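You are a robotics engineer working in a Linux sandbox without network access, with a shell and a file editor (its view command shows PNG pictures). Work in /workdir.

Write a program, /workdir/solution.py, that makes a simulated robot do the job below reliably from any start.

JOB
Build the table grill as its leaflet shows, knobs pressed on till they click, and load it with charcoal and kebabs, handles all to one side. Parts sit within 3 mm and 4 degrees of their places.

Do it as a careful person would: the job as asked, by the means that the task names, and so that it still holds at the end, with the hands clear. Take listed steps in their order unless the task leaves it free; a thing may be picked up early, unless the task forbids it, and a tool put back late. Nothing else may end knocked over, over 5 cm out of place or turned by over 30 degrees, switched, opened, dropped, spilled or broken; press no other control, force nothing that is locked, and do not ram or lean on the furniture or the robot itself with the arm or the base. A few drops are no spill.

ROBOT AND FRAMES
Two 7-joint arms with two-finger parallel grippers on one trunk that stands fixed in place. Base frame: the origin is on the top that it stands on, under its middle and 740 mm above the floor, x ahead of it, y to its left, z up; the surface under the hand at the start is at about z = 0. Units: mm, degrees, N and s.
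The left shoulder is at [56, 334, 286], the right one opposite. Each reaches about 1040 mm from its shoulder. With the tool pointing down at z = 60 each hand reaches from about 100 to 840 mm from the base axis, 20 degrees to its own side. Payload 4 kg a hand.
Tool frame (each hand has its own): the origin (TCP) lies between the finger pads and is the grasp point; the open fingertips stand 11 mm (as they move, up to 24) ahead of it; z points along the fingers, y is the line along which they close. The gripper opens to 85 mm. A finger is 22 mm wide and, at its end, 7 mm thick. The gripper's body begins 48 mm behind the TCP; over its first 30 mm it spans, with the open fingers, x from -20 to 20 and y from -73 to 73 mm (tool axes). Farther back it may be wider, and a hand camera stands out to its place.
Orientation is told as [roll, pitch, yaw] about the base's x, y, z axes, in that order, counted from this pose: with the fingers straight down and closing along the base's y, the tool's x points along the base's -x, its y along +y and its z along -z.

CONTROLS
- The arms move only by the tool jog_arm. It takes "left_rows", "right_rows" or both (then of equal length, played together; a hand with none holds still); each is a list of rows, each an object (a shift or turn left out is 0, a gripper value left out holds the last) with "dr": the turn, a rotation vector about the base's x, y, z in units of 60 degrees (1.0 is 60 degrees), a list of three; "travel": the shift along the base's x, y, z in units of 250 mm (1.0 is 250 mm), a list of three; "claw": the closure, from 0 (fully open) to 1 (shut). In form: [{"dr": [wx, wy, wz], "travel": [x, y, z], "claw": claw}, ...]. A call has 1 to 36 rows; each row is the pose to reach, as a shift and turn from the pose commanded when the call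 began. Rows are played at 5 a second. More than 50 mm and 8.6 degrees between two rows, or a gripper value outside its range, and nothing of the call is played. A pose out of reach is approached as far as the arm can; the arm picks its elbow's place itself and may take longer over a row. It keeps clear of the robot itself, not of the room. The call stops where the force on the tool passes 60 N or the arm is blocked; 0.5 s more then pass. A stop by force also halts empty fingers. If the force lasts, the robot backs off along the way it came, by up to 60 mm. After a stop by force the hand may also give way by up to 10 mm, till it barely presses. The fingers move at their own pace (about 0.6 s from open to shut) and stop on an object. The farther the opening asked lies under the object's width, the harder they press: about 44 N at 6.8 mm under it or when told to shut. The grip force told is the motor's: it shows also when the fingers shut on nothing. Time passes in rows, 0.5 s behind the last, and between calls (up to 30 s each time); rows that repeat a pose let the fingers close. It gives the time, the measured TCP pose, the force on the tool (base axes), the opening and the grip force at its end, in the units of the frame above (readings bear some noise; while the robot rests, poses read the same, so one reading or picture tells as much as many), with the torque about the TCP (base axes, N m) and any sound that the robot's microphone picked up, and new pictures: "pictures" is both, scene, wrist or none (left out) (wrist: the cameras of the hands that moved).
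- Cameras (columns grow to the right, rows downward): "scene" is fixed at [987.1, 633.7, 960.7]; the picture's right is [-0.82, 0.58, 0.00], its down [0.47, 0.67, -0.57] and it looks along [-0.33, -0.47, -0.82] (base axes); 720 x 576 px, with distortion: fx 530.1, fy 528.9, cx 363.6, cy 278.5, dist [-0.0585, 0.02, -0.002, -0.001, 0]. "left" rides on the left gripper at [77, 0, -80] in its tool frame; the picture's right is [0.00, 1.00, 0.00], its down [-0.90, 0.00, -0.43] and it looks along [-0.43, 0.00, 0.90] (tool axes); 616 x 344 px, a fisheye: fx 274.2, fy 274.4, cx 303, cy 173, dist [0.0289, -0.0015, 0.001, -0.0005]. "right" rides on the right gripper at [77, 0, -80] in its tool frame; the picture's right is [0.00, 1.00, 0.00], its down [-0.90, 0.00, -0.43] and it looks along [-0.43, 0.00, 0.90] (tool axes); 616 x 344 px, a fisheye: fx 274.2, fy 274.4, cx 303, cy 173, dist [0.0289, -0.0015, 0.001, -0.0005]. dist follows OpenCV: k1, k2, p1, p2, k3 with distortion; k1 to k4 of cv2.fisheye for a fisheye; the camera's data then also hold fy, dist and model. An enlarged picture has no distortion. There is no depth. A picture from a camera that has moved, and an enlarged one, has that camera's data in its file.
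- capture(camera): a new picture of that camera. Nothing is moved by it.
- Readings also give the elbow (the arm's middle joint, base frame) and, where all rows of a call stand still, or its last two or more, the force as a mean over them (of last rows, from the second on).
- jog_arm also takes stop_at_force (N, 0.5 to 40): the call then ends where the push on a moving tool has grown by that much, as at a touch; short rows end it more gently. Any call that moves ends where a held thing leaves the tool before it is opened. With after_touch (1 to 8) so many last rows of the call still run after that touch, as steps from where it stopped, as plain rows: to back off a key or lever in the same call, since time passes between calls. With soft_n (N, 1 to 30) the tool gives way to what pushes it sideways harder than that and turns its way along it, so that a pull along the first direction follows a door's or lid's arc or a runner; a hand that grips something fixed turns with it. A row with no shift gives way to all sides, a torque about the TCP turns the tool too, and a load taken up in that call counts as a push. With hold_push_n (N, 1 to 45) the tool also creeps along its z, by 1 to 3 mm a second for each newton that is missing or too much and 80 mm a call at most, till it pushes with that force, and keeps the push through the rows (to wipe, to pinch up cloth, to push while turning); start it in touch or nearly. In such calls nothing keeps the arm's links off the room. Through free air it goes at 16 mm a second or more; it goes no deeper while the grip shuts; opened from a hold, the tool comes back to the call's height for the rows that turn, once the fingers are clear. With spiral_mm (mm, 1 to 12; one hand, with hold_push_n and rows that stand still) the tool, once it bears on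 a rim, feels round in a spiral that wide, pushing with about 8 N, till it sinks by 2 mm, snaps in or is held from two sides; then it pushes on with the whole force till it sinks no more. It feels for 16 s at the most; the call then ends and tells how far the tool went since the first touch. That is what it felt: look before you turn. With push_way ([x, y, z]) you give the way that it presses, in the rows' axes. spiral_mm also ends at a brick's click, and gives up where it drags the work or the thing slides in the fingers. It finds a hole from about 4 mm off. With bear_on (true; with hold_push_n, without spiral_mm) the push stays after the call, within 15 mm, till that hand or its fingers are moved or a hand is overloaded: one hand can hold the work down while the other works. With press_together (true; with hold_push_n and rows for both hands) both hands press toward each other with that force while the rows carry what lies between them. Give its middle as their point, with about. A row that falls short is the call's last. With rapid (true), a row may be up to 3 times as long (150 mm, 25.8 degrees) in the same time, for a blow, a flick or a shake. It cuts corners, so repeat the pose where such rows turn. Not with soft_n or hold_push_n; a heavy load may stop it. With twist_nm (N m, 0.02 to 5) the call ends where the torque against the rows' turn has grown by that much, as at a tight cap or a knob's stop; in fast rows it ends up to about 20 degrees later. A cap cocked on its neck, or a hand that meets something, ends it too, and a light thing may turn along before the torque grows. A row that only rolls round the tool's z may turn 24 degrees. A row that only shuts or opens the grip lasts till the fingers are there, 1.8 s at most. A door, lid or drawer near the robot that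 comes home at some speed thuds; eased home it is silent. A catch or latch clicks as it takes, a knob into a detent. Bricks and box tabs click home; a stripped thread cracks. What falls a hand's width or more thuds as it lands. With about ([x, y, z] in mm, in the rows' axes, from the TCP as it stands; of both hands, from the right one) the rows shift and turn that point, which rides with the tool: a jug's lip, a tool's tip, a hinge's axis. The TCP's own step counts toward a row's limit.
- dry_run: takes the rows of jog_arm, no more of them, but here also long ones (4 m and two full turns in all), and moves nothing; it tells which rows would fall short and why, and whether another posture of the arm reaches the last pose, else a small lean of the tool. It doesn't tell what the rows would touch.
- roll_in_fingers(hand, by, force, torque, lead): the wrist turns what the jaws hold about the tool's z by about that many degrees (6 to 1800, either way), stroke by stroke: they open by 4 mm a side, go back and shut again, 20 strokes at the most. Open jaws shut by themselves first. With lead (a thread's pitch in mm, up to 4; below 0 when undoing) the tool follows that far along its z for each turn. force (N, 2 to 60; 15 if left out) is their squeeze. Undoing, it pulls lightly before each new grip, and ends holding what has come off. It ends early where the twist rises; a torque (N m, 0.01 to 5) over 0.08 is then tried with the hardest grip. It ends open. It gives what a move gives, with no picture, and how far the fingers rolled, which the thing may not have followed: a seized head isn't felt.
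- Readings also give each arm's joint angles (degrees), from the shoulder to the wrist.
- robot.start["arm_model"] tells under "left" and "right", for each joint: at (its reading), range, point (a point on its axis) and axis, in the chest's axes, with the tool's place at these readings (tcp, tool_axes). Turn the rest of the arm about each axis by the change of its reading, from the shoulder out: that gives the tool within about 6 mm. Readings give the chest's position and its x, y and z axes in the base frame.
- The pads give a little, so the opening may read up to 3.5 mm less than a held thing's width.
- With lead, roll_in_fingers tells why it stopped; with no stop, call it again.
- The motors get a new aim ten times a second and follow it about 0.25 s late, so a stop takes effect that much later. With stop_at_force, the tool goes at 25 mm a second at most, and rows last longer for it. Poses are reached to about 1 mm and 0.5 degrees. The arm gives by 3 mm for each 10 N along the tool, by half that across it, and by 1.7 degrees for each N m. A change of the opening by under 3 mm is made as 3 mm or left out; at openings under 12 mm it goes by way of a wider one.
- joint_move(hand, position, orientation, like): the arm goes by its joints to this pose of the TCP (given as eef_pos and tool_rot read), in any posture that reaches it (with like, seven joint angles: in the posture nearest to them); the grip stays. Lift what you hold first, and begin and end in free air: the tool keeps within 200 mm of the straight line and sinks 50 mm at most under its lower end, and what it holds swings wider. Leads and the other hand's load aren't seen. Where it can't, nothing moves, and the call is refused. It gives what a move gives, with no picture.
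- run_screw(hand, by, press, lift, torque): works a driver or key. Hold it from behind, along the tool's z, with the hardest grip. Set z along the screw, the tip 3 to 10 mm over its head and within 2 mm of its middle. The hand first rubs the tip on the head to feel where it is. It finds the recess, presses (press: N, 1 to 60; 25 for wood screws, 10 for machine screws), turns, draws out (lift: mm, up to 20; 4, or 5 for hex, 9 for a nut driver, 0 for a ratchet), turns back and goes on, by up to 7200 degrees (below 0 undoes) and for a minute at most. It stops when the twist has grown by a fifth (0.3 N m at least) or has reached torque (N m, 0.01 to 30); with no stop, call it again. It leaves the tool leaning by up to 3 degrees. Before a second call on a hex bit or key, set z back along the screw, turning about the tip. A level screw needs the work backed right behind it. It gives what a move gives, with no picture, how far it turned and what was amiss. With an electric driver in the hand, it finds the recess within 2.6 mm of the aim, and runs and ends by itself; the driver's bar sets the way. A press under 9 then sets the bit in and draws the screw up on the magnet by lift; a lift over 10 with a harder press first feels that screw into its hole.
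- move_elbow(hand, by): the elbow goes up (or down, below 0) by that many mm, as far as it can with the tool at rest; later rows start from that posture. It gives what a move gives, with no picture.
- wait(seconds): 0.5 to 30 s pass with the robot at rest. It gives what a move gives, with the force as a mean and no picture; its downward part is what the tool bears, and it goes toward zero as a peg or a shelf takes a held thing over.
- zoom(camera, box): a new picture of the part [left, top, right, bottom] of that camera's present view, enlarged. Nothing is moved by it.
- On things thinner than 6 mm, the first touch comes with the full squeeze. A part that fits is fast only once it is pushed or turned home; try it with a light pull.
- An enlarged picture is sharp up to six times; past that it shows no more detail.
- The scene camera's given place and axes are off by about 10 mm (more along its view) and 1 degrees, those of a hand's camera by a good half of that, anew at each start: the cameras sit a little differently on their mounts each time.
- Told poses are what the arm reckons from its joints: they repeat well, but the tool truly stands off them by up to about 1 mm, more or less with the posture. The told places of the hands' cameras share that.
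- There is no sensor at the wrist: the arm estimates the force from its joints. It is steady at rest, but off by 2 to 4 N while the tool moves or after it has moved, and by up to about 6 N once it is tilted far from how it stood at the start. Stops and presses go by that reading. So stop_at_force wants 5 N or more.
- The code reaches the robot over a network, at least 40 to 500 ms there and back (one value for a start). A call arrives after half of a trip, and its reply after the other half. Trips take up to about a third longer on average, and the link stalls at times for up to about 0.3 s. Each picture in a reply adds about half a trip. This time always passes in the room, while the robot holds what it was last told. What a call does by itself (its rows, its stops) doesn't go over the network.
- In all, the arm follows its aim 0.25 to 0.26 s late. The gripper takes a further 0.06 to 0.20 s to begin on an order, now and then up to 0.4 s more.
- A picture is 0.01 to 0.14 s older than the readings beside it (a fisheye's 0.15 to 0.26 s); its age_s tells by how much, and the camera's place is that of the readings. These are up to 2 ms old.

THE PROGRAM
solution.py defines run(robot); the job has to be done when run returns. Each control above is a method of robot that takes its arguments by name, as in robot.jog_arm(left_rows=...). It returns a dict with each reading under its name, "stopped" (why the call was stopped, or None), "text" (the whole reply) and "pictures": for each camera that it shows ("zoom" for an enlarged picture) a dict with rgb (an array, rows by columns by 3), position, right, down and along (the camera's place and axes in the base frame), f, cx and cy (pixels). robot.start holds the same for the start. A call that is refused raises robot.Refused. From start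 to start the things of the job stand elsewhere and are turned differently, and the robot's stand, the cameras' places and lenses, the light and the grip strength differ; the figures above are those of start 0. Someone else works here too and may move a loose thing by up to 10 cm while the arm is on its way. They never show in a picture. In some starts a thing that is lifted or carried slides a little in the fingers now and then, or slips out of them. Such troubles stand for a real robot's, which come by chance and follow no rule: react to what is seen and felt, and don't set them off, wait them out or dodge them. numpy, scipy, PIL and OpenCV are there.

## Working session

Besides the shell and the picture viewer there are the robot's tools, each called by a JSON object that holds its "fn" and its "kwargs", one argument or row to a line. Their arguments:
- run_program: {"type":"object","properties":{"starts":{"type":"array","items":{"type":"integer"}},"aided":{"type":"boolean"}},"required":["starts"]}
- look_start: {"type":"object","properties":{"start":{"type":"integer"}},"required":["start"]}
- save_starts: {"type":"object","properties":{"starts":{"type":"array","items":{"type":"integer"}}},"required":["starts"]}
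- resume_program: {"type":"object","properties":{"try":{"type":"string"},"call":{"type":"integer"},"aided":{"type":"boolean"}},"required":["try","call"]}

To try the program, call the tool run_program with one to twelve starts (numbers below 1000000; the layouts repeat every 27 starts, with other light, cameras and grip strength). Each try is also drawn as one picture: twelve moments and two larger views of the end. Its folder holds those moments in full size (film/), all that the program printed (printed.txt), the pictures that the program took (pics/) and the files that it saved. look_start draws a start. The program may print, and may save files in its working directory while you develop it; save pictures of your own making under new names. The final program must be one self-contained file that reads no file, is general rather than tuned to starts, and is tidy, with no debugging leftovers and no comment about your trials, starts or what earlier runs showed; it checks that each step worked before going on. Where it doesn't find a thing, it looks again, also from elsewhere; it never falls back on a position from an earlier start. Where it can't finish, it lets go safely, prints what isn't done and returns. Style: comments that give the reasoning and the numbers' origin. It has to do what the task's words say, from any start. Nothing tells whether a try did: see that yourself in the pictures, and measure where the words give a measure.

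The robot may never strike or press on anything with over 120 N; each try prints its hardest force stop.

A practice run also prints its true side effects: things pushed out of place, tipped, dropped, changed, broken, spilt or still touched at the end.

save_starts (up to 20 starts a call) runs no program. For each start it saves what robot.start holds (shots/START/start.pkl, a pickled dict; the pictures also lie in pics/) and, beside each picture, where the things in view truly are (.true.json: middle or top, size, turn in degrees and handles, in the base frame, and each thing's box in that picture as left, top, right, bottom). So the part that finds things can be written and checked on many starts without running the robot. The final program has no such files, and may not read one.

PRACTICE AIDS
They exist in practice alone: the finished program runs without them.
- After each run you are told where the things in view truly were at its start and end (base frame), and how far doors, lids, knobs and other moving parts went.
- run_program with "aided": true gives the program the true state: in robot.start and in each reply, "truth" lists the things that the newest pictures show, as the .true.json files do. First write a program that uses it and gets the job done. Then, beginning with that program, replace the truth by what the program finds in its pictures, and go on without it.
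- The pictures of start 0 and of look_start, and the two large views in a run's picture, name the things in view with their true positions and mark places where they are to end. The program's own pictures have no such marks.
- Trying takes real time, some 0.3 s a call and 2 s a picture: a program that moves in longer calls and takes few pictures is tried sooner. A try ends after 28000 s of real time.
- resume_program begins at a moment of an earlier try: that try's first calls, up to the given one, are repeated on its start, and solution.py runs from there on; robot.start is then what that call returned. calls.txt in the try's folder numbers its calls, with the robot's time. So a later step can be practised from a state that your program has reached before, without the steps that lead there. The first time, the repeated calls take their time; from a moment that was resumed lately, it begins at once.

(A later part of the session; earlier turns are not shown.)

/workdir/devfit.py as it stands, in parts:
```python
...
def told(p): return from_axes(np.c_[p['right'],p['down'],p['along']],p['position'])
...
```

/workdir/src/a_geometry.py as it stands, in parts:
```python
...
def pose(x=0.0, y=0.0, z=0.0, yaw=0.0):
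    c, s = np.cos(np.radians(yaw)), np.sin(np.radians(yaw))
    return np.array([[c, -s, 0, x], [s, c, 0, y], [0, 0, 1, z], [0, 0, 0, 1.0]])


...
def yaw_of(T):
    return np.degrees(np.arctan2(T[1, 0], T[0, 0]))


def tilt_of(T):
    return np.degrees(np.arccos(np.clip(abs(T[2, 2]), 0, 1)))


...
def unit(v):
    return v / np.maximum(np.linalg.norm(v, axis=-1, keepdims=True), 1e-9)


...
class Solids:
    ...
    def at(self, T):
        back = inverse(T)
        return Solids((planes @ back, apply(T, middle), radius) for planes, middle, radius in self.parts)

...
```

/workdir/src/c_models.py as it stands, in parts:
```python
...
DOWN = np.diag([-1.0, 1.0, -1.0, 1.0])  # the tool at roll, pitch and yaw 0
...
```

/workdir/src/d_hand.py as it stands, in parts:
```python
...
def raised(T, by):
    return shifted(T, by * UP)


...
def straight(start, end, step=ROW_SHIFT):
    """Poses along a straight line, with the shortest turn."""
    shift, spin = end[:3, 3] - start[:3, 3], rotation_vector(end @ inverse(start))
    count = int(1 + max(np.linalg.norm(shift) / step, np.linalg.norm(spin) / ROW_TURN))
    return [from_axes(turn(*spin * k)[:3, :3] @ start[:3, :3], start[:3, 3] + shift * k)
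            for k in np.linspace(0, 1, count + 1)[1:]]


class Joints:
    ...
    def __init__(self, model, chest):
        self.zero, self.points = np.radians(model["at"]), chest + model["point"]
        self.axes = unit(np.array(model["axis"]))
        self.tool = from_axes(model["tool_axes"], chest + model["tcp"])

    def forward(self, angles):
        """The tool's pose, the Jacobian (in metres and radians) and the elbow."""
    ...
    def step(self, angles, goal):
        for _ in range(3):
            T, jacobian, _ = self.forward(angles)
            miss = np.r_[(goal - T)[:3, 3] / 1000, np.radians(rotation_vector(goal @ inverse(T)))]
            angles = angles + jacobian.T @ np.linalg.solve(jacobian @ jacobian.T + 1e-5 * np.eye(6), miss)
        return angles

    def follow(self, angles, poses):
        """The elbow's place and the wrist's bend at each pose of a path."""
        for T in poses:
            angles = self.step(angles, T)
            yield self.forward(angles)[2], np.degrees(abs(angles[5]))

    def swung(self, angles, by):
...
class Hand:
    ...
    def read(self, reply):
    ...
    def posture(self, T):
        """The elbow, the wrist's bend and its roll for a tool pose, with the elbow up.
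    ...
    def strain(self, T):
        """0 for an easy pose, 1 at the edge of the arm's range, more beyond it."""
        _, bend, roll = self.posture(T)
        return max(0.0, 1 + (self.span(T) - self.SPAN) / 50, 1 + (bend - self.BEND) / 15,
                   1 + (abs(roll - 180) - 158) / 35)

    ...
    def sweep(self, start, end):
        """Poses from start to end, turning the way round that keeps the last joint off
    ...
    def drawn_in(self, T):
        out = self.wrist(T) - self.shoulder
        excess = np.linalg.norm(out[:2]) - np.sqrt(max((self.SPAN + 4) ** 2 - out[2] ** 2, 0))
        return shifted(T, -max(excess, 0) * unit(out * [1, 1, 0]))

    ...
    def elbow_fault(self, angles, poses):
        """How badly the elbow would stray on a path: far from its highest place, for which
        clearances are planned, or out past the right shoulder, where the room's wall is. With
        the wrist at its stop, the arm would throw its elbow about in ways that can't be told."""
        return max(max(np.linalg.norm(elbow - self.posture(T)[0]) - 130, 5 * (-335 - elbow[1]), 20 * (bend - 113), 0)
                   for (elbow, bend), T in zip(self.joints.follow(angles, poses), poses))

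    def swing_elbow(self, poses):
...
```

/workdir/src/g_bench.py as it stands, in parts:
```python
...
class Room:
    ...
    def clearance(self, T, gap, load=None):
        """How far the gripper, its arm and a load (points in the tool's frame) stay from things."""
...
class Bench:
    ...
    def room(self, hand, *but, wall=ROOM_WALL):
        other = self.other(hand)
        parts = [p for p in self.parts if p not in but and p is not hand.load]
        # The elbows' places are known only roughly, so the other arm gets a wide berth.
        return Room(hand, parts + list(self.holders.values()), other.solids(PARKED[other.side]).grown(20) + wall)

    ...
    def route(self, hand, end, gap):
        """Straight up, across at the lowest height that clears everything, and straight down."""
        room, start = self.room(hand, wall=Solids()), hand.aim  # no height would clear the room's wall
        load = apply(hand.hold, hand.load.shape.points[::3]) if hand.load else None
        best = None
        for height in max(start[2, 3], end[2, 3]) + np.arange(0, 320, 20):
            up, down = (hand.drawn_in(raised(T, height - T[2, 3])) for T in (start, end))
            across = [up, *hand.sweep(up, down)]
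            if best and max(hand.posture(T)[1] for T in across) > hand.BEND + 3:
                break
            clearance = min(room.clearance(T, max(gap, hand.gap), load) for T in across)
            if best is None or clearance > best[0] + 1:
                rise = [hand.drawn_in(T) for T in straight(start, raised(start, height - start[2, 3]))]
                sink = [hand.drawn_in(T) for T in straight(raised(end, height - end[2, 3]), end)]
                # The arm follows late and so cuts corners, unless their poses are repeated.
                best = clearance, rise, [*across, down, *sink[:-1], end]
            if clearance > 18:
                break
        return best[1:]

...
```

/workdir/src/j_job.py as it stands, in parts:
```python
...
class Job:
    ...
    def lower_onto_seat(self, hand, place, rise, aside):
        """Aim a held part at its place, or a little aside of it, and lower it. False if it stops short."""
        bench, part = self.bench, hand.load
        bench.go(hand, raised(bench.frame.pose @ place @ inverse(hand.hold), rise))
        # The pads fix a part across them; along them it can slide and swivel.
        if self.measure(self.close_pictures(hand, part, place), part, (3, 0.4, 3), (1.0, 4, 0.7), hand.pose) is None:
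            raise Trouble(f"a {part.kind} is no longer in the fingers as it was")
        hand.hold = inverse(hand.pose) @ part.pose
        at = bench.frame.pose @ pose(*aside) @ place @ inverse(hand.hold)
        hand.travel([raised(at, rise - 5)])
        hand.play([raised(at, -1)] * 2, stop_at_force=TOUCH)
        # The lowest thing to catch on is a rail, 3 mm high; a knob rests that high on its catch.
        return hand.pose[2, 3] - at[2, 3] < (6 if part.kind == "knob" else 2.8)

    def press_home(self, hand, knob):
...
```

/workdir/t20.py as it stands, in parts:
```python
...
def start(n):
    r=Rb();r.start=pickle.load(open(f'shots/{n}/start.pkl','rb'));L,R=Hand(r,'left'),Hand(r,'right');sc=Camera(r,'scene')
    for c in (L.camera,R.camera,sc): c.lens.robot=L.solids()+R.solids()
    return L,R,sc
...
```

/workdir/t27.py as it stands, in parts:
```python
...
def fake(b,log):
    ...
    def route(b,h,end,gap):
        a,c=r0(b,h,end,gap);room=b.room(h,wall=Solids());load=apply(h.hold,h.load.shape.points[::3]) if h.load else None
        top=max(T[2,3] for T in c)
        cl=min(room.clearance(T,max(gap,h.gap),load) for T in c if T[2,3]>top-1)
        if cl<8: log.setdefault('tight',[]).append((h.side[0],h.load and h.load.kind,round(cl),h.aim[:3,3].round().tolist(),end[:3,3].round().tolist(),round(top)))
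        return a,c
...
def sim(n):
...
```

```bash
cd /workdir && cat > t28.py <<'E'
from t27 import *
import t27
f0=t27.fake
def fk(b,log):
    f0(b,log);tr=Hand.travel;sw=Hand.swing_elbow
    def travel(h,poses,gap=None):
        log['ey']=log['j6']=log['j7']=0;a=h.aim;e0=h.elbow;q0=np.degrees(h.angles).round();r=tr(h,poses,gap)
        if log['ey']<min(-345,e0[1]-4) or log['j6']>115.5 or log['j7']>165: print('   ',h.side,{k:round(log[k]) for k in('ey','j6','j7')},e0.round(),a[:3,3].round(),round(yaw_of(a@DOWN)),round(tilt_of(a)),'->',poses[-1][:3,3].round(),round(yaw_of(poses[-1]@DOWN)),round(tilt_of(poses[-1])),'top',round(max(T[2,3] for T in poses)),h.elbow.round(),q0)
        return r
    def swing(h,poses):
        log['fault']=0;sw(h,poses)
        if log['fault']>25: print('   fault',h.side,round(log['fault']),h.aim[:3,3].round(),round(yaw_of(h.aim@DOWN)),'->',poses[-1][:3,3].round(),round(yaw_of(poses[-1]@DOWN)))
    Hand.travel=travel;Hand.swing_elbow=swing
t27.fake=fk
for n in map(int,sys.argv[1:]): sim(n)
E
(python t28.py 5 7 10 11 > /tmp/a.txt 2>&1 & python t28.py 14 20 25 21 > /tmp/b.txt 2>&1; wait); cat /tmp/a.txt /tmp/b.txt | cut -c1-230
```

```text
    left {'ey': 0, 'j6': 120, 'j7': 31} [396. 390. 532.] [555. 219. 171.] 180 18 -> [555. 219. 350.] 180 18 top 350 [374. 346. 566.] [167. -55. 130.  65.  30.  92. -32.]
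    left {'ey': 0, 'j6': 118, 'j7': 107} [374. 346. 566.] [555. 219. 350.] 180 18 -> [390. 440. 350.] 90 0 top 350 [ 91. 354. 705.] [180. -45. 153.  37.  13. 118. -18.]
5 30s  | pa r1.6 | gr l1.1 | lo r1.4 r0.4 | sh l1.4 r0.7 | kn | br l2.1 r2.8 l3.1 (l3.0) l1.5 (l4.4) l1.5 | ke l1.8 l1.8 l1.2 l1.2 
      {'ey': 0, 'j6': 98, 'j7': 101, 'z': 490, 'fault': 0, 'sw': 3}
   fault right 36 [ 390. -270.  350.] -90 -> [ 544. -256.  163.] 84
   fault right 67 [ 390. -270.  350.] -90 -> [ 648. -113.   88.] 120
    right {'ey': -322, 'j6': 116, 'j7': 82} [  83. -322.  706.] [ 390. -270.  350.] -90 0 -> [ 648. -113.   88.] 120 18 top 350 [ 397. -167.  478.] [32.  3. 24. 96. -1. 81. 82.]
   fault left 72 [390. 440. 350.] 90 -> [669. 167.  88.] -150
    left {'ey': 0, 'j6': 117, 'j7': 104} [ 86. 372. 704.] [390. 440. 350.] 90 0 -> [669. 167.  88.] -150 12 top 350 [436. 293. 472.] [-50.   7. -36.  92.   4.  82. 104.]
7 68s  | pa r1.7 | gr l1.1 | lo r1.3 r0.3 | sh r1.3 r0.3 | kn l1.4 l1.2 r1.8 l3.2 | br l2.1 (l3.2) l1.5 (l3.3) l1.5 (l3.6) l1.5 (r6.7) l2.0 | ke l2.2 l2.1 l1.4 l1.7 
      {'ey': 0, 'j6': 82, 'j7': 113, 'z': 363, 'fault': 0, 'sw': 6}
    right {'ey': -89, 'j6': 118, 'j7': 118} [262. -46. 521.] [535. -15. 137.] 89 18 -> [533. -17. 350.] 89 18 top 350 [288. -89. 545.] [  56.   55.   37.   59.  -14.   82. -118.]
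    right {'ey': -326, 'j6': 118, 'j7': 117} [288. -89. 545.] [533. -17. 350.] 89 18 -> [ 390. -270.  350.] -90 0 top 350 [  84. -326.  706.] [  48.   52.   38.   23.  -14.  118. -117.]
10 20s  | pa r1.6 | gr l1.1 | lo r1.1 r0.3 | sh r1.1 r0.3 | kn | br r2.5 l2.7 l1.9 l5.3 (l3.1) l1.5 | ke l1.9 l2.0 l1.2 l1.4 
      {'ey': 0, 'j6': 84, 'j7': 108, 'z': 350, 'fault': 0, 'sw': 3}
   fault right 101 [ 390. -270.  350.] -90 -> [ 511. -238.  162.] 93
    right {'ey': -355, 'j6': 86, 'j7': 104} [  82. -310.  706.] [ 390. -270.  350.] -90 0 -> [ 511. -238.  162.] 93 0 top 350 [ 266. -318.  652.] [-23.   5. -36.  94.   3.  82.  76.]
11 32s  | pa r3.3 | gr l1.1 | lo l1.2 r0.7 | sh r1.9 r0.3 | kn | br r2.2 l2.2 l3.0 (l3.6) l1.5 (l3.6) l1.6 | ke l1.8 l1.9 l1.2 l1.4 
      {'ey': 0, 'j6': 88, 'j7': 106, 'z': 350, 'fault': 0, 'sw': 6}
   fault left 34 [493. 376.  94.] 0 -> [499. 376.  94.] 90
    left {'ey': 0, 'j6': 52, 'j7': 239} [239. 383. 663.] [493. 376.  94.] 0 24 -> [499. 376.  94.] 90 0 top 94 [286. 512. 591.] [ -14.   26.   -7.  130. -230.   -0.   59.]
    left {'ey': 0, 'j6': 49, 'j7': 236} [286. 512. 591.] [499. 376.  94.] 90 0 -> [499. 376.  34.] 90 0 top 34 [320. 513. 562.] [ -37.   44.  -49.  104. -138.  -52.  239.]
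    left {'ey': 0, 'j6': 66, 'j7': 246} [320. 513. 562.] [499. 376.  34.] 90 0 -> [499. 376. 194.] 90 0 top 194 [238. 499. 628.] [ -34.   50.  -44.  106. -132.  -45.  234.]
    left {'ey': 0, 'j6': 67, 'j7': 254} [238. 499. 628.] [499. 376. 194.] 90 0 -> [552. 107. 174.] -94 0 top 194 [295. 226. 619.] [ -35.   31.  -44.   96. -156.  -62.  254.]
    left {'ey': 0, 'j6': 71, 'j7': 177} [308. 220. 608.] [552. 107. 136.] -94 0 -> [784. 343.  92.] 178 12 top 176 [423. 384. 493.] [  25.   40.    1.   81. -181.  -59.   70.]
    left {'ey': 0, 'j6': 56, 'j7': 175} [423. 384. 493.] [784. 343.  92.] 178 12 -> [784. 343.  32.] 178 12 top 32 [436. 386. 466.] [  -8.   61.  -18.   50. -163.  -59.  175.]
    left {'ey': 0, 'j6': 72, 'j7': 177} [436. 386. 466.] [784. 343.  32.] 178 12 -> [640. -17. 168.] 176 12 top 188 [348. 188. 558.] [  -8.   65.  -17.   52. -162.  -53.  174.]
    left {'ey': 0, 'j6': 72, 'j7': 182} [347. 188. 559.] [640. -17. 174.] 176 12 -> [786. 399.  92.] 178 12 top 174 [420. 416. 486.] [  27.   50.  -15.   57. -160.  -65.  141.]
    left {'ey': 0, 'j6': 57, 'j7': 180} [420. 416. 486.] [786. 399.  92.] 178 12 -> [786. 399.  32.] 178 12 top 32 [433. 419. 460.] [ -13.   62.  -18.   47. -163.  -61.  180.]
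    left {'ey': 0, 'j6': 74, 'j7': 182} [433. 419. 460.] [786. 399.  32.] 178 12 -> [650. 133. 168.] 176 12 top 188 [337. 282. 599.] [ -13.   66.  -18.   50. -162.  -54.  180.]
    left {'ey': 0, 'j6': 70, 'j7': 172} [336. 283. 601.] [650. 133. 174.] 176 12 -> [782. 287.  92.] 178 12 top 174 [425. 353. 494.] [  11.   42.  -17.   73. -161.  -56.  152.]
    left {'ey': 0, 'j6': 56, 'j7': 169} [425. 353. 494.] [782. 287.  92.] 178 12 -> [782. 287.  32.] 178 12 top 32 [439. 353. 468.] [  -3.   61.  -17.   50. -162.  -59.  170.]
    left {'ey': 0, 'j6': 72, 'j7': 172} [439. 353. 468.] [782. 287.  32.] 178 12 -> [643.  33. 168.] 176 12 top 188 [346. 221. 575.] [  -3.   65.  -16.   53. -161.  -53.  169.]
    left {'ey': 0, 'j6': 74, 'j7': 187} [344. 222. 577.] [643.  33. 174.] 176 12 -> [788. 455.  92.] 178 12 top 174 [419. 446. 474.] [  22.   46.  -16.   64. -160.  -61.  144.]
    left {'ey': 0, 'j6': 60, 'j7': 185} [419. 446. 474.] [788. 455.  92.] 178 12 -> [788. 455.  32.] 178 12 top 32 [430. 450. 448.] [ -17.   64.  -19.   43. -163.  -63.  186.]
    left {'ey': 0, 'j6': 77, 'j7': 187} [430. 450. 448.] [788. 455.  32.] 178 12 -> [647.  83. 168.] 176 12 top 188 [342. 253. 589.] [ -17.   68.  -19.   46. -163.  -56.  185.]
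    left {'ey': 0, 'j6': 87, 'j7': 285} [341. 254. 590.] [647.  83. 174.] 176 12 -> [390. 440. 350.] 90 0 top 350 [ 88. 367. 704.] [  16.   44.  -17.   69. -160.  -58.  147.]
14 48s  | pa r1.6 | gr l1.1 | lo r1.2 r0.3 | sh r1.4 r0.3 | kn | br l3.3 r4.7 (l4.1) l1.5 (l3.4) l1.5 (l3.7) l1.5 | ke l2.2 l2.3 l1.4 l1.6 
      {'ey': 0, 'j6': 87, 'j7': 285, 'z': 350, 'fault': 0, 'sw': 7}
   fault right 74 [ 390. -270.  350.] -90 -> [ 485. -205.  162.] 83
    right {'ey': -350, 'j6': 85, 'j7': 118} [  78. -267.  702.] [ 390. -270.  350.] -90 0 -> [ 485. -205.  162.] 83 0 top 350 [ 252. -302.  659.] [-19.   5. -32.  94.   3.  82.  77.]
20 24s  | pa r3.1 | gr l1.1 | lo l0.9 r0.7 | sh r1.4 r0.3 | kn | br r2.1 l2.3 r3.0 l3.4 (l3.6) l1.5 | ke l1.8 l2.0 l1.2 l1.4 
      {'ey': 0, 'j6': 86, 'j7': 104, 'z': 350, 'fault': 0, 'sw': 7}
    left {'ey': 0, 'j6': 119, 'j7': 46} [385. 204. 521.] [541.  44. 137.] 92 18 -> [541.  44. 350.] 92 18 top 350 [344. 174. 554.] [ 22.  57. -39.  61.  42.  88.  29.]
    left {'ey': 0, 'j6': 119, 'j7': 101} [344. 174. 554.] [541.  44. 350.] 92 18 -> [390. 440. 350.] 90 0 top 350 [ 83. 389. 702.] [ 30.  51. -38.  28.  43. 119.  46.]
25 21s  | pa r4.8 | gr l1.1 | lo l0.8 r0.8 | sh r1.3 r0.3 | kn | br l2.1 l2.0 l2.8 r4.0 (l4.0) l1.5 | ke l2.2 l2.2 l1.4 l1.4 
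      {'ey': 0, 'j6': 86, 'j7': 96, 'z': 350, 'fault': 0, 'sw': 2}
21 20s  | pa r1.6 | gr l1.1 | lo r1.1 r0.3 | sh r0.9 r0.3 | kn | br l2.2 l2.4 r2.7 l4.2 (l3.1) l1.5 | ke l2.0 l1.9 l1.4 l1.4 
      {'ey': 0, 'j6': 90, 'j7': 110, 'z': 350, 'fault': 0, 'sw': 4}
```

```bash
cd /workdir && cat > ed.py <<'E'
def sub(f,a,b):
    f='src/'+f if '/' not in f else f
    s=open(f).read();assert s.count(a)==1,(f,a,s.count(a));open(f,'w').write(s.replace(a,b))
E
python - <<'E'
from ed import sub
sub('d_hand.py','''        """The elbow's place and the wrist's bend at each pose of a path."""
        for T in poses:
            angles = self.step(angles, T)
            yield self.forward(angles)[2], np.degrees(abs(angles[5]))
''','''        """At each pose of a path, the elbow's place and the least play of a joint, in degrees."""
        for T in poses:
            angles = self.step(angles, T)
            yield self.forward(angles)[2], np.min((np.degrees(angles)[:, None] - self.range) * [1, -1])
''')
sub('d_hand.py','''        self.axes = unit(np.array(model["axis"]))
''','''        self.axes, self.range = unit(np.array(model["axis"])), np.array(model["range"], float)
        self.range[5, 0] = 0  # bent the other way, the wrist would have to flip over
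''')
sub('d_hand.py','''        the wrist at its stop, the arm would throw its elbow about in ways that can't be told."""
        return max(max(np.linalg.norm(elbow - self.posture(T)[0]) - 130, 5 * (-335 - elbow[1]), 20 * (bend - 113), 0)
                   for (elbow, bend), T in zip(self.joints.follow(angles, poses), poses))
''','''        a joint at its stop, the arm would throw its elbow about in ways that can't be told."""
        return max(max(np.linalg.norm(elbow - self.posture(T)[0]) - 130, 5 * (-335 - elbow[1]), 20 * (4 - play), 0)
                   for (elbow, play), T in zip(self.joints.follow(angles, poses), poses))
''')
sub('d_hand.py','''1 + (bend - self.BEND) / 15,
                   1 + (abs(roll - 180) - 158) / 35)''','''1 + (bend - self.BEND) / 15,
                   1 + (15 - bend) / 15, 1 + (abs(roll - 180) - 158) / 35)''')
sub('g_bench.py','''        for height in max(start[2, 3], end[2, 3]) + np.arange(0, 320, 20):
            up, down = (hand.drawn_in(raised(T, height - T[2, 3])) for T in (start, end))
            across = [up, *hand.sweep(up, down)]
''','''        for height in min(start[2, 3], end[2, 3]) + np.arange(0, 420, 20):
            over_start, over_end = (raised(T, max(height - T[2, 3], 0)) for T in (start, end))
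            up, down = hand.drawn_in(over_start), hand.drawn_in(over_end)
            across = [up, *hand.sweep(up, down)]
''')
sub('g_bench.py','''straight(start, raised(start, height - start[2, 3]))]''','''straight(start, over_start)]''')
sub('g_bench.py','''straight(raised(end, height - end[2, 3]), end)]''','''straight(over_end, end)]''')
sub('g_bench.py','''"""Straight up, across at the lowest height that clears everything, and straight down."""''','''"""Straight up, across no lower than the height that clears everything, and straight down."""''')
sub('j_job.py','''        # The lowest thing to catch on is a rail, 3 mm high; a knob rests that high on its catch.
        return hand.pose[2, 3] - at[2, 3] < (6 if part.kind == "knob" else 2.8)
''','''        # On the plate, the lowest thing to catch on is a rail, 3 mm high. A knob rests that
        # high on its catch, and coal and skewers are caught by 8 mm or more.
        return hand.pose[2, 3] - at[2, 3] < (6 if part.kind in ("knob", "briquette", "kebab") else 2.8)
''')
sub('./t27.py',"top=max(T[2,3] for T in c)\n        cl=min(room.clearance(T,max(gap,h.gap),load) for T in c if T[2,3]>top-1)","top=max(T[2,3] for T in c)\n        cl=min([25]+[room.clearance(T,max(gap,h.gap),load) for T in c if np.linalg.norm((T-end)[:2,3])>3])")
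E
(python t28.py $(seq 0 13) > /tmp/a.txt 2>&1 & python t28.py $(seq 14 26) > /tmp/b.txt 2>&1; wait); cat /tmp/a.txt /tmp/b.txt | grep -v "^      {[^t]*}$" | cut -c1-250
```

```text
0 26s  | pa r1.6 | gr l1.1 | lo l0.6 r0.7 | sh r1.3 r0.3 | kn | br r3.0 l3.0 l2.2 (l3.1) l1.5 (l3.5) l1.5 | ke l2.2 l2.3 l1.4 l1.7 
      {'ey': 0, 'j6': 82, 'j7': 107, 'z': 371, 'fault': 0, 'sw': 2}
1 24s  | pa r1.6 | gr l1.1 | lo r1.5 r0.4 | sh r1.5 r0.3 | kn | br l2.2 l2.1 r3.3 (r3.6) r1.8 (l4.0) l1.5 | ke l2.2 l2.2 l1.4 l1.4 
      {'ey': 0, 'j6': 82, 'j7': 106, 'z': 350, 'fault': 0, 'sw': 2}
2 21s  | pa r2.5 | gr l1.1 | lo r1.3 r0.3 | sh r1.0 r0.3 | kn | br r2.0 l2.1 l1.7 l2.2 (l3.5) l1.6 | ke l2.2 l2.2 l1.4 l1.5 
      {'ey': 0, 'j6': 82, 'j7': 108, 'z': 350, 'fault': 0, 'sw': 3}
3 34s  | pa r1.7 | gr l1.2 | lo l0.8 r0.7 | sh r1.4 r0.3 | kn l1.4 l1.0 l1.1 l1.4 | br l1.5 l1.8 r3.1 l3.6 l4.0 | ke l1.9 l2.0 l1.4 l1.4 
      {'ey': 0, 'j6': 82, 'j7': 109, 'z': 365, 'fault': 0, 'sw': 1}
   fault left 68 [510. 411. 156.] -95 -> [505.  81. 168.] 84
   fault left 51 [505.  81. 128.] 84 -> [390. 440. 350.] 90
   fault left 106 [390. 440. 350.] 90 -> [759. 207.  94.] -83
   fault left 232 [756. 207. 194.] -83 -> [551.  73. 174.] 84
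   fault left 218 [551.  73. 155.] 84 -> [712.  -9.  95.] -72
   fault left 168 [712.  -9. 175.] -72 -> [543.  -3. 175.] -96
   fault left 96 [543.  -3. 168.] -96 -> [690. 145.  88.] 174
   fault left 81 [690. 145. 188.] 174 -> [464. 415.  88.] 180
   fault left 176 [560. 160. 175.] -96 -> [803.  -2.  95.] -50
    left {'ey': 0, 'j6': 94, 'j7': 173} [347. 364. 593.] [560. 160. 175.] -96 0 -> [803.  -2.  95.] -50 30 top 175 [477. 335. 344.] [ 161.  -67.   89.   82.   67.   94. -149.]
    left {'ey': 0, 'j6': 60, 'j7': 174} [477. 335. 344.] [803.  -2.  95.] -50 30 -> [803.  -2.  35.] -50 30 top 35 [480. 339. 310.] [ 178.  -83.   94.   46.   79.   62. -173.]
    left {'ey': 0, 'j6': 71, 'j7': 173} [480. 339. 310.] [803.  -2.  35.] -50 30 -> [803.  -2. 195.] -50 30 top 195 [466. 313. 397.] [ 177.  -88.   96.   48.   81.   57. -174.]
   fault left 193 [803.  -2. 195.] -50 -> [464. 407.  95.] 90
   fault left 79 [464. 407.  95.] 90 -> [464. 415.  94.] 90
   fault left 303 [464. 415. 194.] 90 -> [547.  34. 174.] -96
   fault left 323 [547.  34. 169.] -96 -> [771.  57.  89.] -175
   fault left 227 [771.  57. 189.] -175 -> [464. 410.  89.] -90
   fault left 184 [464. 410.  89.] -90 -> [464. 415.  94.] 180
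   fault left 114 [464. 415. 194.] 180 -> [555. 118. 174.] -96
   fault left 26 [555. 118. 172.] -96 -> [752. 336.  92.] 178
   fault left 364 [752. 336. 192.] 178 -> [641.  -9. 168.] 174
   fault left 249 [641.  -9. 174.] 174 -> [754. 392.  92.] 178
   fault left 43 [754. 392. 192.] 178 -> [656. 140. 168.] 174
   fault left 215 [750. 280. 192.] 178 -> [646.  41. 168.] 174
   fault left 113 [646.  41. 174.] 174 -> [756. 448.  92.] 178
   fault left 105 [756. 448. 192.] 178 -> [651.  91. 168.] 174
   fault left 136 [651.  91. 174.] 174 -> [390. 440. 350.] 90
4 51s  | pa r1.6 | gr l1.1 | lo r1.2 r0.3 | sh r1.8 r0.3 | kn | br l3.1 l2.4 (l3.0) l1.5 (l3.3) l1.5 (l3.4) l1.5 | ke l1.8 l1.8 l1.2 l1.4 
      {'ey': 0, 'j6': 98, 'j7': 62, 'z': 353, 'fault': 136, 'sw': 31}
   fault left 82 [428. 433. 157.] -85 -> [504.  92. 169.] 90
   fault left 67 [504.  92. 129.] 90 -> [390. 440. 350.] 90
   fault left 861 [390. 440. 483.] 90 -> [ 527. -210.  163.] -87
    left {'ey': 0, 'j6': 129, 'j7': 149} [106. 495. 670.] [390. 440. 483.] 90 0 -> [ 527. -210.  163.] -87 18 top 483 [368. 155. 513.] [117. -44.  56.  69.  48. 129.  54.]
   fault left 537 [ 527. -210.  223.] -87 -> [555. 219. 225.] 180
    left {'ey': 0, 'j6': 123, 'j7': 164} [355. 153. 528.] [ 527. -210.  223.] -87 18 -> [555. 219. 225.] 180 18 top 225 [454. 431. 396.] [ 202.  -71.   86.   46.   73.   88. -164.]
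    left {'ey': 0, 'j6': 120, 'j7': 56} [454. 431. 396.] [555. 219. 225.] 180 18 -> [555. 219. 111.] 180 18 top 111 [460. 455. 323.] [164. -76.  73.  60.  70. 123. -54.]
    left {'ey': 0, 'j6': 119, 'j7': 56} [460. 455. 323.] [555. 219. 111.] 180 18 -> [555. 219. 171.] 180 18 top 171 [458. 444. 361.] [161. -86.  77.  69.  75. 115. -56.]
    left {'ey': 0, 'j6': 119, 'j7': 56} [458. 444. 361.] [555. 219. 171.] 180 18 -> [555. 219. 171.] 180 18 top 171 [458. 444. 361.] [163. -80.  74.  65.  72. 119. -56.]
   fault left 497 [555. 219. 171.] 180 -> [390. 440. 350.] 90
    left {'ey': 0, 'j6': 138, 'j7': 53} [458. 444. 361.] [555. 219. 171.] 180 18 -> [390. 440. 350.] 90 0 top 350 [317. 633. 423.] [162. -77.  82.  65.  66. 114. -53.]
    left {'ey': 0, 'j6': 138, 'j7': 22} [317. 633. 423.] [390. 440. 350.] 90 0 -> [390. 440. 350.] 90 0 top 350 [317. 633. 423.] [129. -71.  36.  94.  56. 138.  22.]
   fault left 219 [390. 440. 350.] 90 -> [730. 222.  94.] 120
   fault left 87 [730. 222. 154.] 120 -> [550.  53. 174.] 90
   fault left 49 [550.  53. 137.] 90 -> [390. 440. 350.] 90
   fault left 167 [390. 440. 350.] 90 -> [772. 133.  95.] -68
   fault left 46 [772. 133. 155.] -68 -> [550.  15. 175.] -90
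   fault left 75 [550.  15. 155.] -90 -> [773.  36.  95.] -69
   fault left 110 [773.  36. 195.] -69 -> [389. 431.  95.] -150
   fault left 25 [383. 428. 194.] -150 -> [550. 137. 174.] -90
   fault left 390 [550. 137. 168.] -90 -> [690.   9.  88.] 165
   fault left 244 [690.   9.  68.] 165 -> [741. 227.  88.] -150
   fault left 25 [741. 227.  88.] -150 -> [730. 222.  94.] 120
   fault left 40 [730. 222. 194.] 120 -> [550. 179. 174.] 90
   fault left 300 [736. 396. 192.] -168 -> [648.  19. 168.] 180
   fault left 181 [648.  19. 174.] 180 -> [726. 452.  91.] -168
   fault left 52 [726. 452. 191.] -168 -> [650. 169. 167.] 180
   fault left 148 [748. 342. 192.] -168 -> [648.  69. 168.] 180
   fault left 68 [648.  69. 174.] 180 -> [712. 506.  92.] -168
   fault left 59 [712. 506. 192.] -168 -> [648. 119. 168.] 180
   fault left 71 [648. 119. 174.] 180 -> [390. 440. 350.] 90
5 36s  | pa r1.6 | gr l1.2 | lo r1.4 r0.4 | sh l1.4 r0.7 | kn | br l2.1 r2.8 l3.1 (l3.2) l1.7 (l4.7) l1.5 | ke l1.8 l1.8 l1.2 l1.2 
      {'ey': 0, 'j6': 91, 'j7': 73, 'z': 483, 'fault': 71, 'sw': 28, 'tight': [('l', None, -8, [390.0, 440.0, 350.0], [527.0, -210.0, 163.0], 483)]}
6 24s  | pa r3.6 | gr l1.1 | lo r1.3 r0.4 | sh r1.4 r0.3 | kn | br r2.6 r2.4 l2.6 (l3.3) l1.5 (l3.4) l1.5 | ke l2.3 l2.3 l1.5 l1.7 
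      {'ey': 0, 'j6': 82, 'j7': 105, 'z': 350, 'fault': 0, 'sw': 3}
   fault right 28 [ 390. -270.  350.] -90 -> [ 544. -256.  163.] 84
7 66s  | pa r1.7 | gr l1.2 | lo r1.3 r0.3 | sh r1.3 r0.3 | kn l1.4 l1.4 r1.7 l3.2 | br l2.1 (l3.5) l1.6 (l3.5) l1.7 (l3.7) l1.8 (r7.0) l2.0 | ke l2.2 l2.1 l1.4 l1.7 
      {'ey': 0, 'j6': 82, 'j7': 108, 'z': 363, 'fault': 0, 'sw': 3}
   fault left 95 [515. 417. 156.] -100 -> [611. 108. 168.] -90
   fault left 380 [611. 108. 128.] -90 -> [ 498. -154.  163.] 107
   fault left 316 [ 498. -154.  243.] 107 -> [629. 112. 225.] 90
   fault left 677 [390. 440. 350.] 90 -> [ 539. -145.  163.] 107
   fault left 541 [ 539. -145.  243.] 107 -> [563. 233. 225.] 180
   fault left 469 [563. 233. 171.] 180 -> [ 578. -131.  163.] 107
   fault left 511 [ 578. -131.  243.] 107 -> [560. -17. 225.] 180
   fault left 188 [560. -17. 171.] 180 -> [820. 225.  88.] 180
   fault left 437 [820. 225. 168.] 180 -> [623. -20. 160.] -150
   fault left 416 [623. -20. 197.] -150 -> [437. 170.  87.] 30
   fault left 262 [437. 170. 167.] 30 -> [630. 232. 159.] 180
   fault left 137 [390. 440. 350.] 90 -> [737. 228.  94.] -83
   fault left 126 [737. 228. 154.] -83 -> [564.  25. 174.] -90
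   fault left 94 [564.  25. 154.] -90 -> [711. 142.  94.] -97
   fault left 80 [711. 142. 154.] -97 -> [564.  67. 174.] -90
   fault left 205 [564.  67. 175.] -90 -> [719.  20.  95.] -80
   fault left 189 [719.  20. 175.] -80 -> [565. 187. 175.] 90
   fault left 31 [565. 187. 177.] 90 -> [390. 440. 350.] 90
   fault left 154 [390. 440. 350.] 90 -> [793. 120.  89.] 162
   fault left 59 [793. 120. 189.] 162 -> [469. 420.  89.] -90
   fault left 115 [469. 424. 194.] 180 -> [564. 108. 174.] -90
   fault left 41 [564. 108. 172.] -90 -> [772. 402.  92.] -170
   fault left 286 [764. 458. 192.] -170 -> [662.  32. 168.] 180
   fault left 184 [662.  32. 174.] 180 -> [781. 346.  92.] -170
   fault left 27 [781. 346. 192.] -170 -> [660. 132. 168.] 180
   fault left 28 [660. 132. 174.] 180 -> [752. 513.  92.] -170
   fault left 95 [752. 513. 192.] -170 -> [660.  82. 168.] 180
   fault left 152 [660.  82. 174.] 180 -> [390. 440. 350.] 90
8 50s  | pa r1.6 | gr l1.1 | lo l0.8 r0.7 | sh l0.9 l0.5 | kn l1.3 l1.3 r1.4 r1.5 | br l2.3 l2.1 l2.6 r2.6 (l4.0) l1.5 | ke l2.2 l2.0 l1.4 l1.4 
      {'ey': 0, 'j6': 91, 'j7': 73, 'z': 350, 'fault': 152, 'sw': 33}
   fault right 37 [ 390. -270.  350.] -90 -> [ 545. -255.  162.] 81
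9 20s  | pa r1.7 | gr l1.1 | lo l1.3 r0.8 | sh r2.3 r0.3 | kn | br l2.2 l2.8 l3.8 r3.9 (l4.0) l1.5 | ke l2.2 l2.2 l1.4 l1.4 
      {'ey': 0, 'j6': 82, 'j7': 104, 'z': 350, 'fault': 0, 'sw': 3}
10 21s  | pa r1.6 | gr l1.2 | lo r1.1 r0.3 | sh r1.1 r0.3 | kn | br r2.5 l2.7 l1.9 l5.3 (l3.7) l1.9 | ke l1.9 l2.0 l1.2 l1.4 
      {'ey': 0, 'j6': 82, 'j7': 99, 'z': 350, 'fault': 0, 'sw': 2}
   fault right 78 [ 390. -270.  350.] -90 -> [ 511. -238.  162.] 93
    right {'ey': -351, 'j6': 82, 'j7': 98} [  81. -306.  706.] [ 390. -270.  350.] -90 0 -> [ 511. -238.  162.] 93 0 top 350 [ 260. -292.  654.] [-17.   5. -30.  94.   2.  82.  77.]
11 31s  | pa r3.3 | gr l1.2 | lo l1.2 r0.7 | sh r1.9 r0.3 | kn | br r2.2 l2.2 l3.0 (l3.6) l1.5 (l3.6) l1.6 | ke l1.8 l1.9 l1.2 l1.4 
      {'ey': 0, 'j6': 82, 'j7': 106, 'z': 350, 'fault': 0, 'sw': 6}
12 19s  | pa r1.7 | gr l1.2 | lo l1.1 r0.8 | sh r1.8 r0.3 | kn | br r2.3 l2.4 l1.6 r4.6 (l4.5) l1.6 | ke l1.8 l1.8 l1.2 l1.4 
      {'ey': 0, 'j6': 86, 'j7': 83, 'z': 469, 'fault': 0, 'sw': 2, 'tight': [('l', None, -13, [516.0, 102.0, 129.0], [514.0, -207.0, 163.0], 469), ('l', 'long wall', 6, [514.0, -207.0, 103.0], [628.0, 105.0, 225.0], 225)]}
13 53s  | pa r1.6 | gr l1.1 | lo r1.3 r0.4 | sh r1.0 r0.3 | kn r1.3 r1.2 l1.4 l1.4 | br l2.3 l2.9 r5.1 (r3.9) r1.8 (l4.2) l1.6 | ke l1.7 l1.7 l1.3 l1.4 
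      {'ey': 0, 'j6': 82, 'j7': 100, 'z': 350, 'fault': 0, 'sw': 3}
   fault right 92 [ 390. -270.  350.] -90 -> [ 542. -238.  163.] 104
14 40s  | pa r1.6 | gr l1.1 | lo r1.2 r0.3 | sh r1.4 r0.3 | kn | br l3.3 r4.7 (l4.1) l1.5 (l3.4) l1.5 (l3.7) l1.5 | ke l2.2 l2.3 l1.4 l1.6 
      {'ey': 0, 'j6': 82, 'j7': 105, 'z': 350, 'fault': 0, 'sw': 6}
15 28s  | pa r1.6 | gr l1.1 | lo r1.3 r0.4 | sh r1.4 r0.3 | kn l1.4 l1.2 l1.4 r5.1 | br l2.0 l1.8 r2.2 l3.3 l4.3 | ke l2.2 l2.1 l1.4 l1.7 
      {'ey': 0, 'j6': 82, 'j7': 107, 'z': 350, 'fault': 0, 'sw': 2}
16 29s  | pa r1.6 | gr l1.1 | lo r1.2 r0.4 | sh r1.3 r0.3 | kn | br l2.0 l4.8 (l3.2) l1.5 (l3.6) l1.5 (l3.8) l1.5 | ke l2.3 l2.4 l1.5 l1.7 
      {'ey': 0, 'j6': 82, 'j7': 105, 'z': 350, 'fault': 0, 'sw': 2}
   fault right 25 [ 390. -270.  350.] -90 -> [ 478. -217.  162.] 85
17 34s  | pa r2.8 | gr l1.2 | lo l0.8 r0.7 | sh r1.5 r0.3 | kn | br l2.1 l3.2 (l3.6) l1.6 (l3.9) l1.5 (l4.1) l1.5 | ke l2.0 l2.1 l1.2 l1.4 
      {'ey': 0, 'j6': 83, 'j7': 98, 'z': 367, 'fault': 0, 'sw': 3}
18 13s  | pa r1.6 | gr l1.1 | lo r1.3 r0.4 | sh r1.4 r0.3 | kn | br l2.1 l2.0 l2.2 r4.0 l4.3 | ke l2.2 l2.3 l1.4 l1.6 
      {'ey': 0, 'j6': 82, 'j7': 108, 'z': 350, 'fault': 0, 'sw': 1}
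19 53s  | pa r2.4 | gr l1.1 | lo r0.8 r0.3 | sh r1.4 r0.3 | kn r1.2 r0.9 r1.2 r1.3 | br r1.6 l1.9 l3.0 l3.1 (l3.1) l1.5 | ke l2.0 l2.1 l1.2 l1.5 
      {'ey': 0, 'j6': 82, 'j7': 109, 'z': 365, 'fault': 0, 'sw': 3}
20 24s  | pa r3.1 | gr l1.2 | lo l0.9 r0.7 | sh r1.4 r0.3 | kn | br r2.1 r2.6 l3.1 l3.0 (l4.1) l1.7 | ke l1.8 l2.0 l1.2 l1.4 
      {'ey': 0, 'j6': 82, 'j7': 98, 'z': 350, 'fault': 0, 'sw': 4}
21 18s  | pa r1.6 | gr l1.2 | lo r1.1 r0.3 | sh r0.9 r0.3 | kn | br l2.2 l2.4 r2.7 l4.2 (l3.4) l1.7 | ke l2.0 l1.9 l1.4 l1.4 
      {'ey': 0, 'j6': 82, 'j7': 109, 'z': 350, 'fault': 0, 'sw': 1}
22 42s  | pa r1.8 | gr l1.2 | lo l2.0 r0.8 | sh r2.0 r0.3 | kn l1.4 l1.3 r1.5 l2.7 | br l1.8 l1.9 l3.9 (l3.7) l1.7 (l4.9) l1.6 | ke l3.9 l3.5 l1.8 l2.2 
      {'ey': 0, 'j6': 82, 'j7': 106, 'z': 350, 'fault': 0, 'sw': 1}
23 47s  | pa r1.6 | gr l1.1 | lo r1.0 r0.3 | sh r1.5 r0.3 | kn l1.3 l0.9 l1.4 l2.1 | br r3.2 l3.0 r3.3 (l3.6) l1.5 (l4.1) l1.5 | ke l2.3 l2.1 l1.4 l1.6 
      {'ey': 0, 'j6': 82, 'j7': 108, 'z': 350, 'fault': 0, 'sw': 2}
24 84s  | pa r2.6 | gr l1.1 | lo r0.9 r0.3 | sh r1.1 r0.3 | kn r1.3 r1.1 l1.3 l1.1 | br l1.5 l1.6 r2.0 (r3.2) r1.5 (r3.8) r1.5 | ke l2.1 l1.8 l1.2 l1.4 
      {'ey': 0, 'j6': 82, 'j7': 110, 'z': 350, 'fault': 0, 'sw': 1}
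25 20s  | pa r4.8 | gr l1.1 | lo l0.8 r0.8 | sh r1.3 r0.3 | kn | br l2.1 l2.0 l2.8 r4.0 (l4.0) l1.5 | ke l2.2 l2.2 l1.4 l1.4 
      {'ey': 0, 'j6': 82, 'j7': 106, 'z': 350, 'fault': 0, 'sw': 2}
26 46s  | pa r1.7 | gr l1.1 | lo l0.9 r0.8 | sh r0.9 r0.3 | kn r1.3 r1.0 r0.9 r1.3 | br l2.5 l1.5 r2.8 r4.0 (l3.9) l2.1 | ke l1.8 l1.9 l1.2 l1.5 
      {'ey': 0, 'j6': 82, 'j7': 109, 'z': 359, 'fault': 0, 'sw': 1}
```

```bash
cd /workdir && cat t23.py | head -40; python - <<'E'
import pickle,numpy as np
for n in range(27):
    s=pickle.load(open(f'shots/{n}/start.pkl','rb'))
    print(n,np.round(s['left_joint angles']),np.round(s['left_eef_pos']),np.round(s['right_joint angles']),np.round(s['right_eef_pos']))
E
```

```text
from dv import *
from t20 import start,Rb
def bench(n):
    r=Rb();r.start=pickle.load(open(f'shots/{n}/start.pkl','rb'));b=Bench(r)
    if os.path.exists(f'dev/layout{n}.pkl'): b.parts=[Part(k,T) for k,T in pickle.load(open(f'dev/layout{n}.pkl','rb'))]
    else:
        th={}
        for f in glob.glob(f'shots/{n}/pics/*.true.json'):
            for t in json.load(open(f))['things']:
                if kind_of(t['name']): th[tuple(t['centre'])]=true_pose(t)
        b.parts=[Part(k,T) for k,T in th.values()]
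        Survey(b).find_leaflet([b.scene.lens],[])
    Survey(b).find_holders()
    return b
if __name__=='__main__':
  for n in map(int,sys.argv[1:]):
    b=bench(n);t0=time.time();o=''
    for kind,seats in SEATS.items():
        seats=list(seats);o+=' | '+kind[:2];pl=Planner(b,kind)
        if kind=='knob' and not b.all('knob'):
            for s in seats: p=Part('knob',b.frame.pose@s);p.seat=s;b.parts.append(p)
            continue
        if kind=='kebab':
            loose=b.all(kind)
            seats=min(([s@pose(yaw=a) for s in seats] for a in (0,180)),key=lambda ss:sum(m.cost if m else 20 for m in pl.direct(loose,ss)))
        while seats:
            loose=[p for p in b.all(kind) if p.seat is None]
            if not loose: break
            ms=[m for m in pl.direct(loose,seats) if m]
            if not ms:
                m=pl.by_way_of_table(loose,seats[0])
                if not m: o+=' NONE'+str([(p.pose[:2,3].round(),round(yaw_of(p.pose))) for p in loose]).replace('array','');break
                o+=' (%s%.1f)'%(m.hand.side[0],m.cost);m.pick.item.pose=m.place.item;continue
            m=max(ms,key=lambda m:m.cost);p=m.pick.item
            o+=' %s%.1f'%(m.hand.side[0],m.cost)
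            if p.pose[2,3]<2: b.vacated.append(p.pose[:2,3])
            p.pose=b.frame.pose@m.place.item;p.seat=m.place.item;seats=[s for s in seats if s is not p.seat]
    print(n,'%.0fs'%(time.time()-t0),o,flush=True)
0 [-41.  30. -72.  92.  28.  79. 146.] [459. 292. 289.] [ 24.  12. -19.  82.   4.  87. 137.] [367. -82. 372.]
1 [ -2.  12. -29.  87.   6.  82. 152.] [420. 187. 347.] [-14.  17. -47.  92.  13.  76. 145.] [ 422. -184.  305.]
2 [ -9.  14. -39.  90.   9.  79. 149.] [420. 188. 326.] [  5.  24. -35.  88.  14.  73. 138.] [ 444. -117.  272.]
3 [ 15.   2. -17.  94.   1.  84. 148.] [340. 161. 364.] [ -8.  20. -45.  91.  14.  76. 142.] [ 430. -162.  296.]
4 [133. -36.  75.  94.  35.  96. 122.] [397. 233. 353.] [  6.  23. -35.  86.  14.  75. 138.] [ 446. -113.  284.]
5 [127. -21.  88.  92.  21.  89. 140.] [395. 236. 366.] [  5.  19. -32.  80.  10.  84. 143.] [ 441. -131.  344.]
6 [-37.  25. -80.  93.  25.  83. 134.] [407. 215. 323.] [  1.  20. -38.  83.  12.  81. 141.] [ 440. -135.  327.]
7 [ -4.  18. -41.  86.  12.  80. 143.] [433. 156. 326.] [-15.  16. -50.  83.  12.  86. 146.] [ 420. -184.  362.]
8 [123. -21.  87.  98.  21.  84. 141.] [389. 245. 342.] [ -0.  20. -37.  88.  12.  76. 142.] [ 436. -143.  300.]
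9 [ -6.  22. -43.  94.  16.  71. 139.] [433. 154. 265.] [-14.  17. -48.  87.  13.  82. 145.] [ 424. -179.  335.]
10 [-35.  17. -65. 101.  16.  72. 147.] [396. 234. 287.] [-15.  17. -47.  92.  13.  77. 145.] [ 420. -188.  310.]
11 [-38.  26. -67.  87.  24.  83. 150.] [462. 286. 321.] [ -3.  20. -39.  91.  13.  74. 142.] [ 434. -152.  287.]
12 [-32.  27. -81.  86.  26.  90. 132.] [415. 198. 353.] [-14.  19. -47.  98.  15.  69. 144.] [ 419. -189.  265.]
13 [-14.  30. -49.  84.  23.  76. 144.] [504. 204. 272.] [-11.  19. -45.  92.  14.  75. 143.] [ 426. -174.  296.]
14 [ -1.  15. -32.  87.   8.  81. 149.] [425. 173. 334.] [  3.  22. -36.  84.  13.  78. 140.] [ 444. -124.  306.]
15 [-40.  27. -70.  89.  26.  82. 149.] [459. 291. 311.] [ 12.  21. -27.  80.   9.  81. 142.] [ 447. -109.  324.]
16 [-45.  33. -97.  96.  33.  89. 127.] [392. 240. 330.] [  9.  23. -32.  81.  12.  79. 139.] [ 448. -104.  309.]
17 [ -9.  14. -39.  87.   9.  82. 150.] [420. 187. 345.] [ 21.  11. -20.  84.   4.  86. 138.] [364. -94. 368.]
18 [ -6.  15. -38.  85.   9.  84. 148.] [425. 177. 350.] [ -8.  21. -45.  94.  16.  72. 140.] [ 431. -160.  272.]
19 [-33.  11. -58.  90.   9.  85. 155.] [396. 235. 365.] [  3.  23. -36.  90.  14.  72. 138.] [ 443. -125.  266.]
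20 [-35.  30. -82.  98.  30.  80. 128.] [408. 211. 290.] [-13.  17. -48.  88.  12.  81. 145.] [ 424. -179.  331.]
21 [ -5.  16. -38.  86.  10.  81. 146.] [428. 168. 334.] [-15.  18. -46.  99.  14.  69. 145.] [ 416. -195.  264.]
22 [  2.  16. -29.  88.   8.  78. 148.] [429. 164. 319.] [  2.  23. -36.  90.  14.  71. 139.] [ 442. -128.  265.]
23 [  2.  12. -26.  88.   5.  81. 153.] [421. 185. 338.] [ 25.  10. -15.  87.   3.  83. 140.] [363. -97. 350.]
24 [-11.  19. -26.  92.   9.  72. 163.] [472. 268. 280.] [ -7.  19. -43.  86.  13.  80. 143.] [ 432. -158.  325.]
25 [-36.  31. -69.  78.  28.  90. 150.] [493. 300. 347.] [-16.  18. -52.  87.  14.  82. 143.] [ 423. -180.  338.]
26 [-10.  29. -42.  83.  20.  75. 146.] [508. 196. 267.] [ -0.  18. -36.  79.  10.  86. 144.] [ 435. -149.  359.]
```

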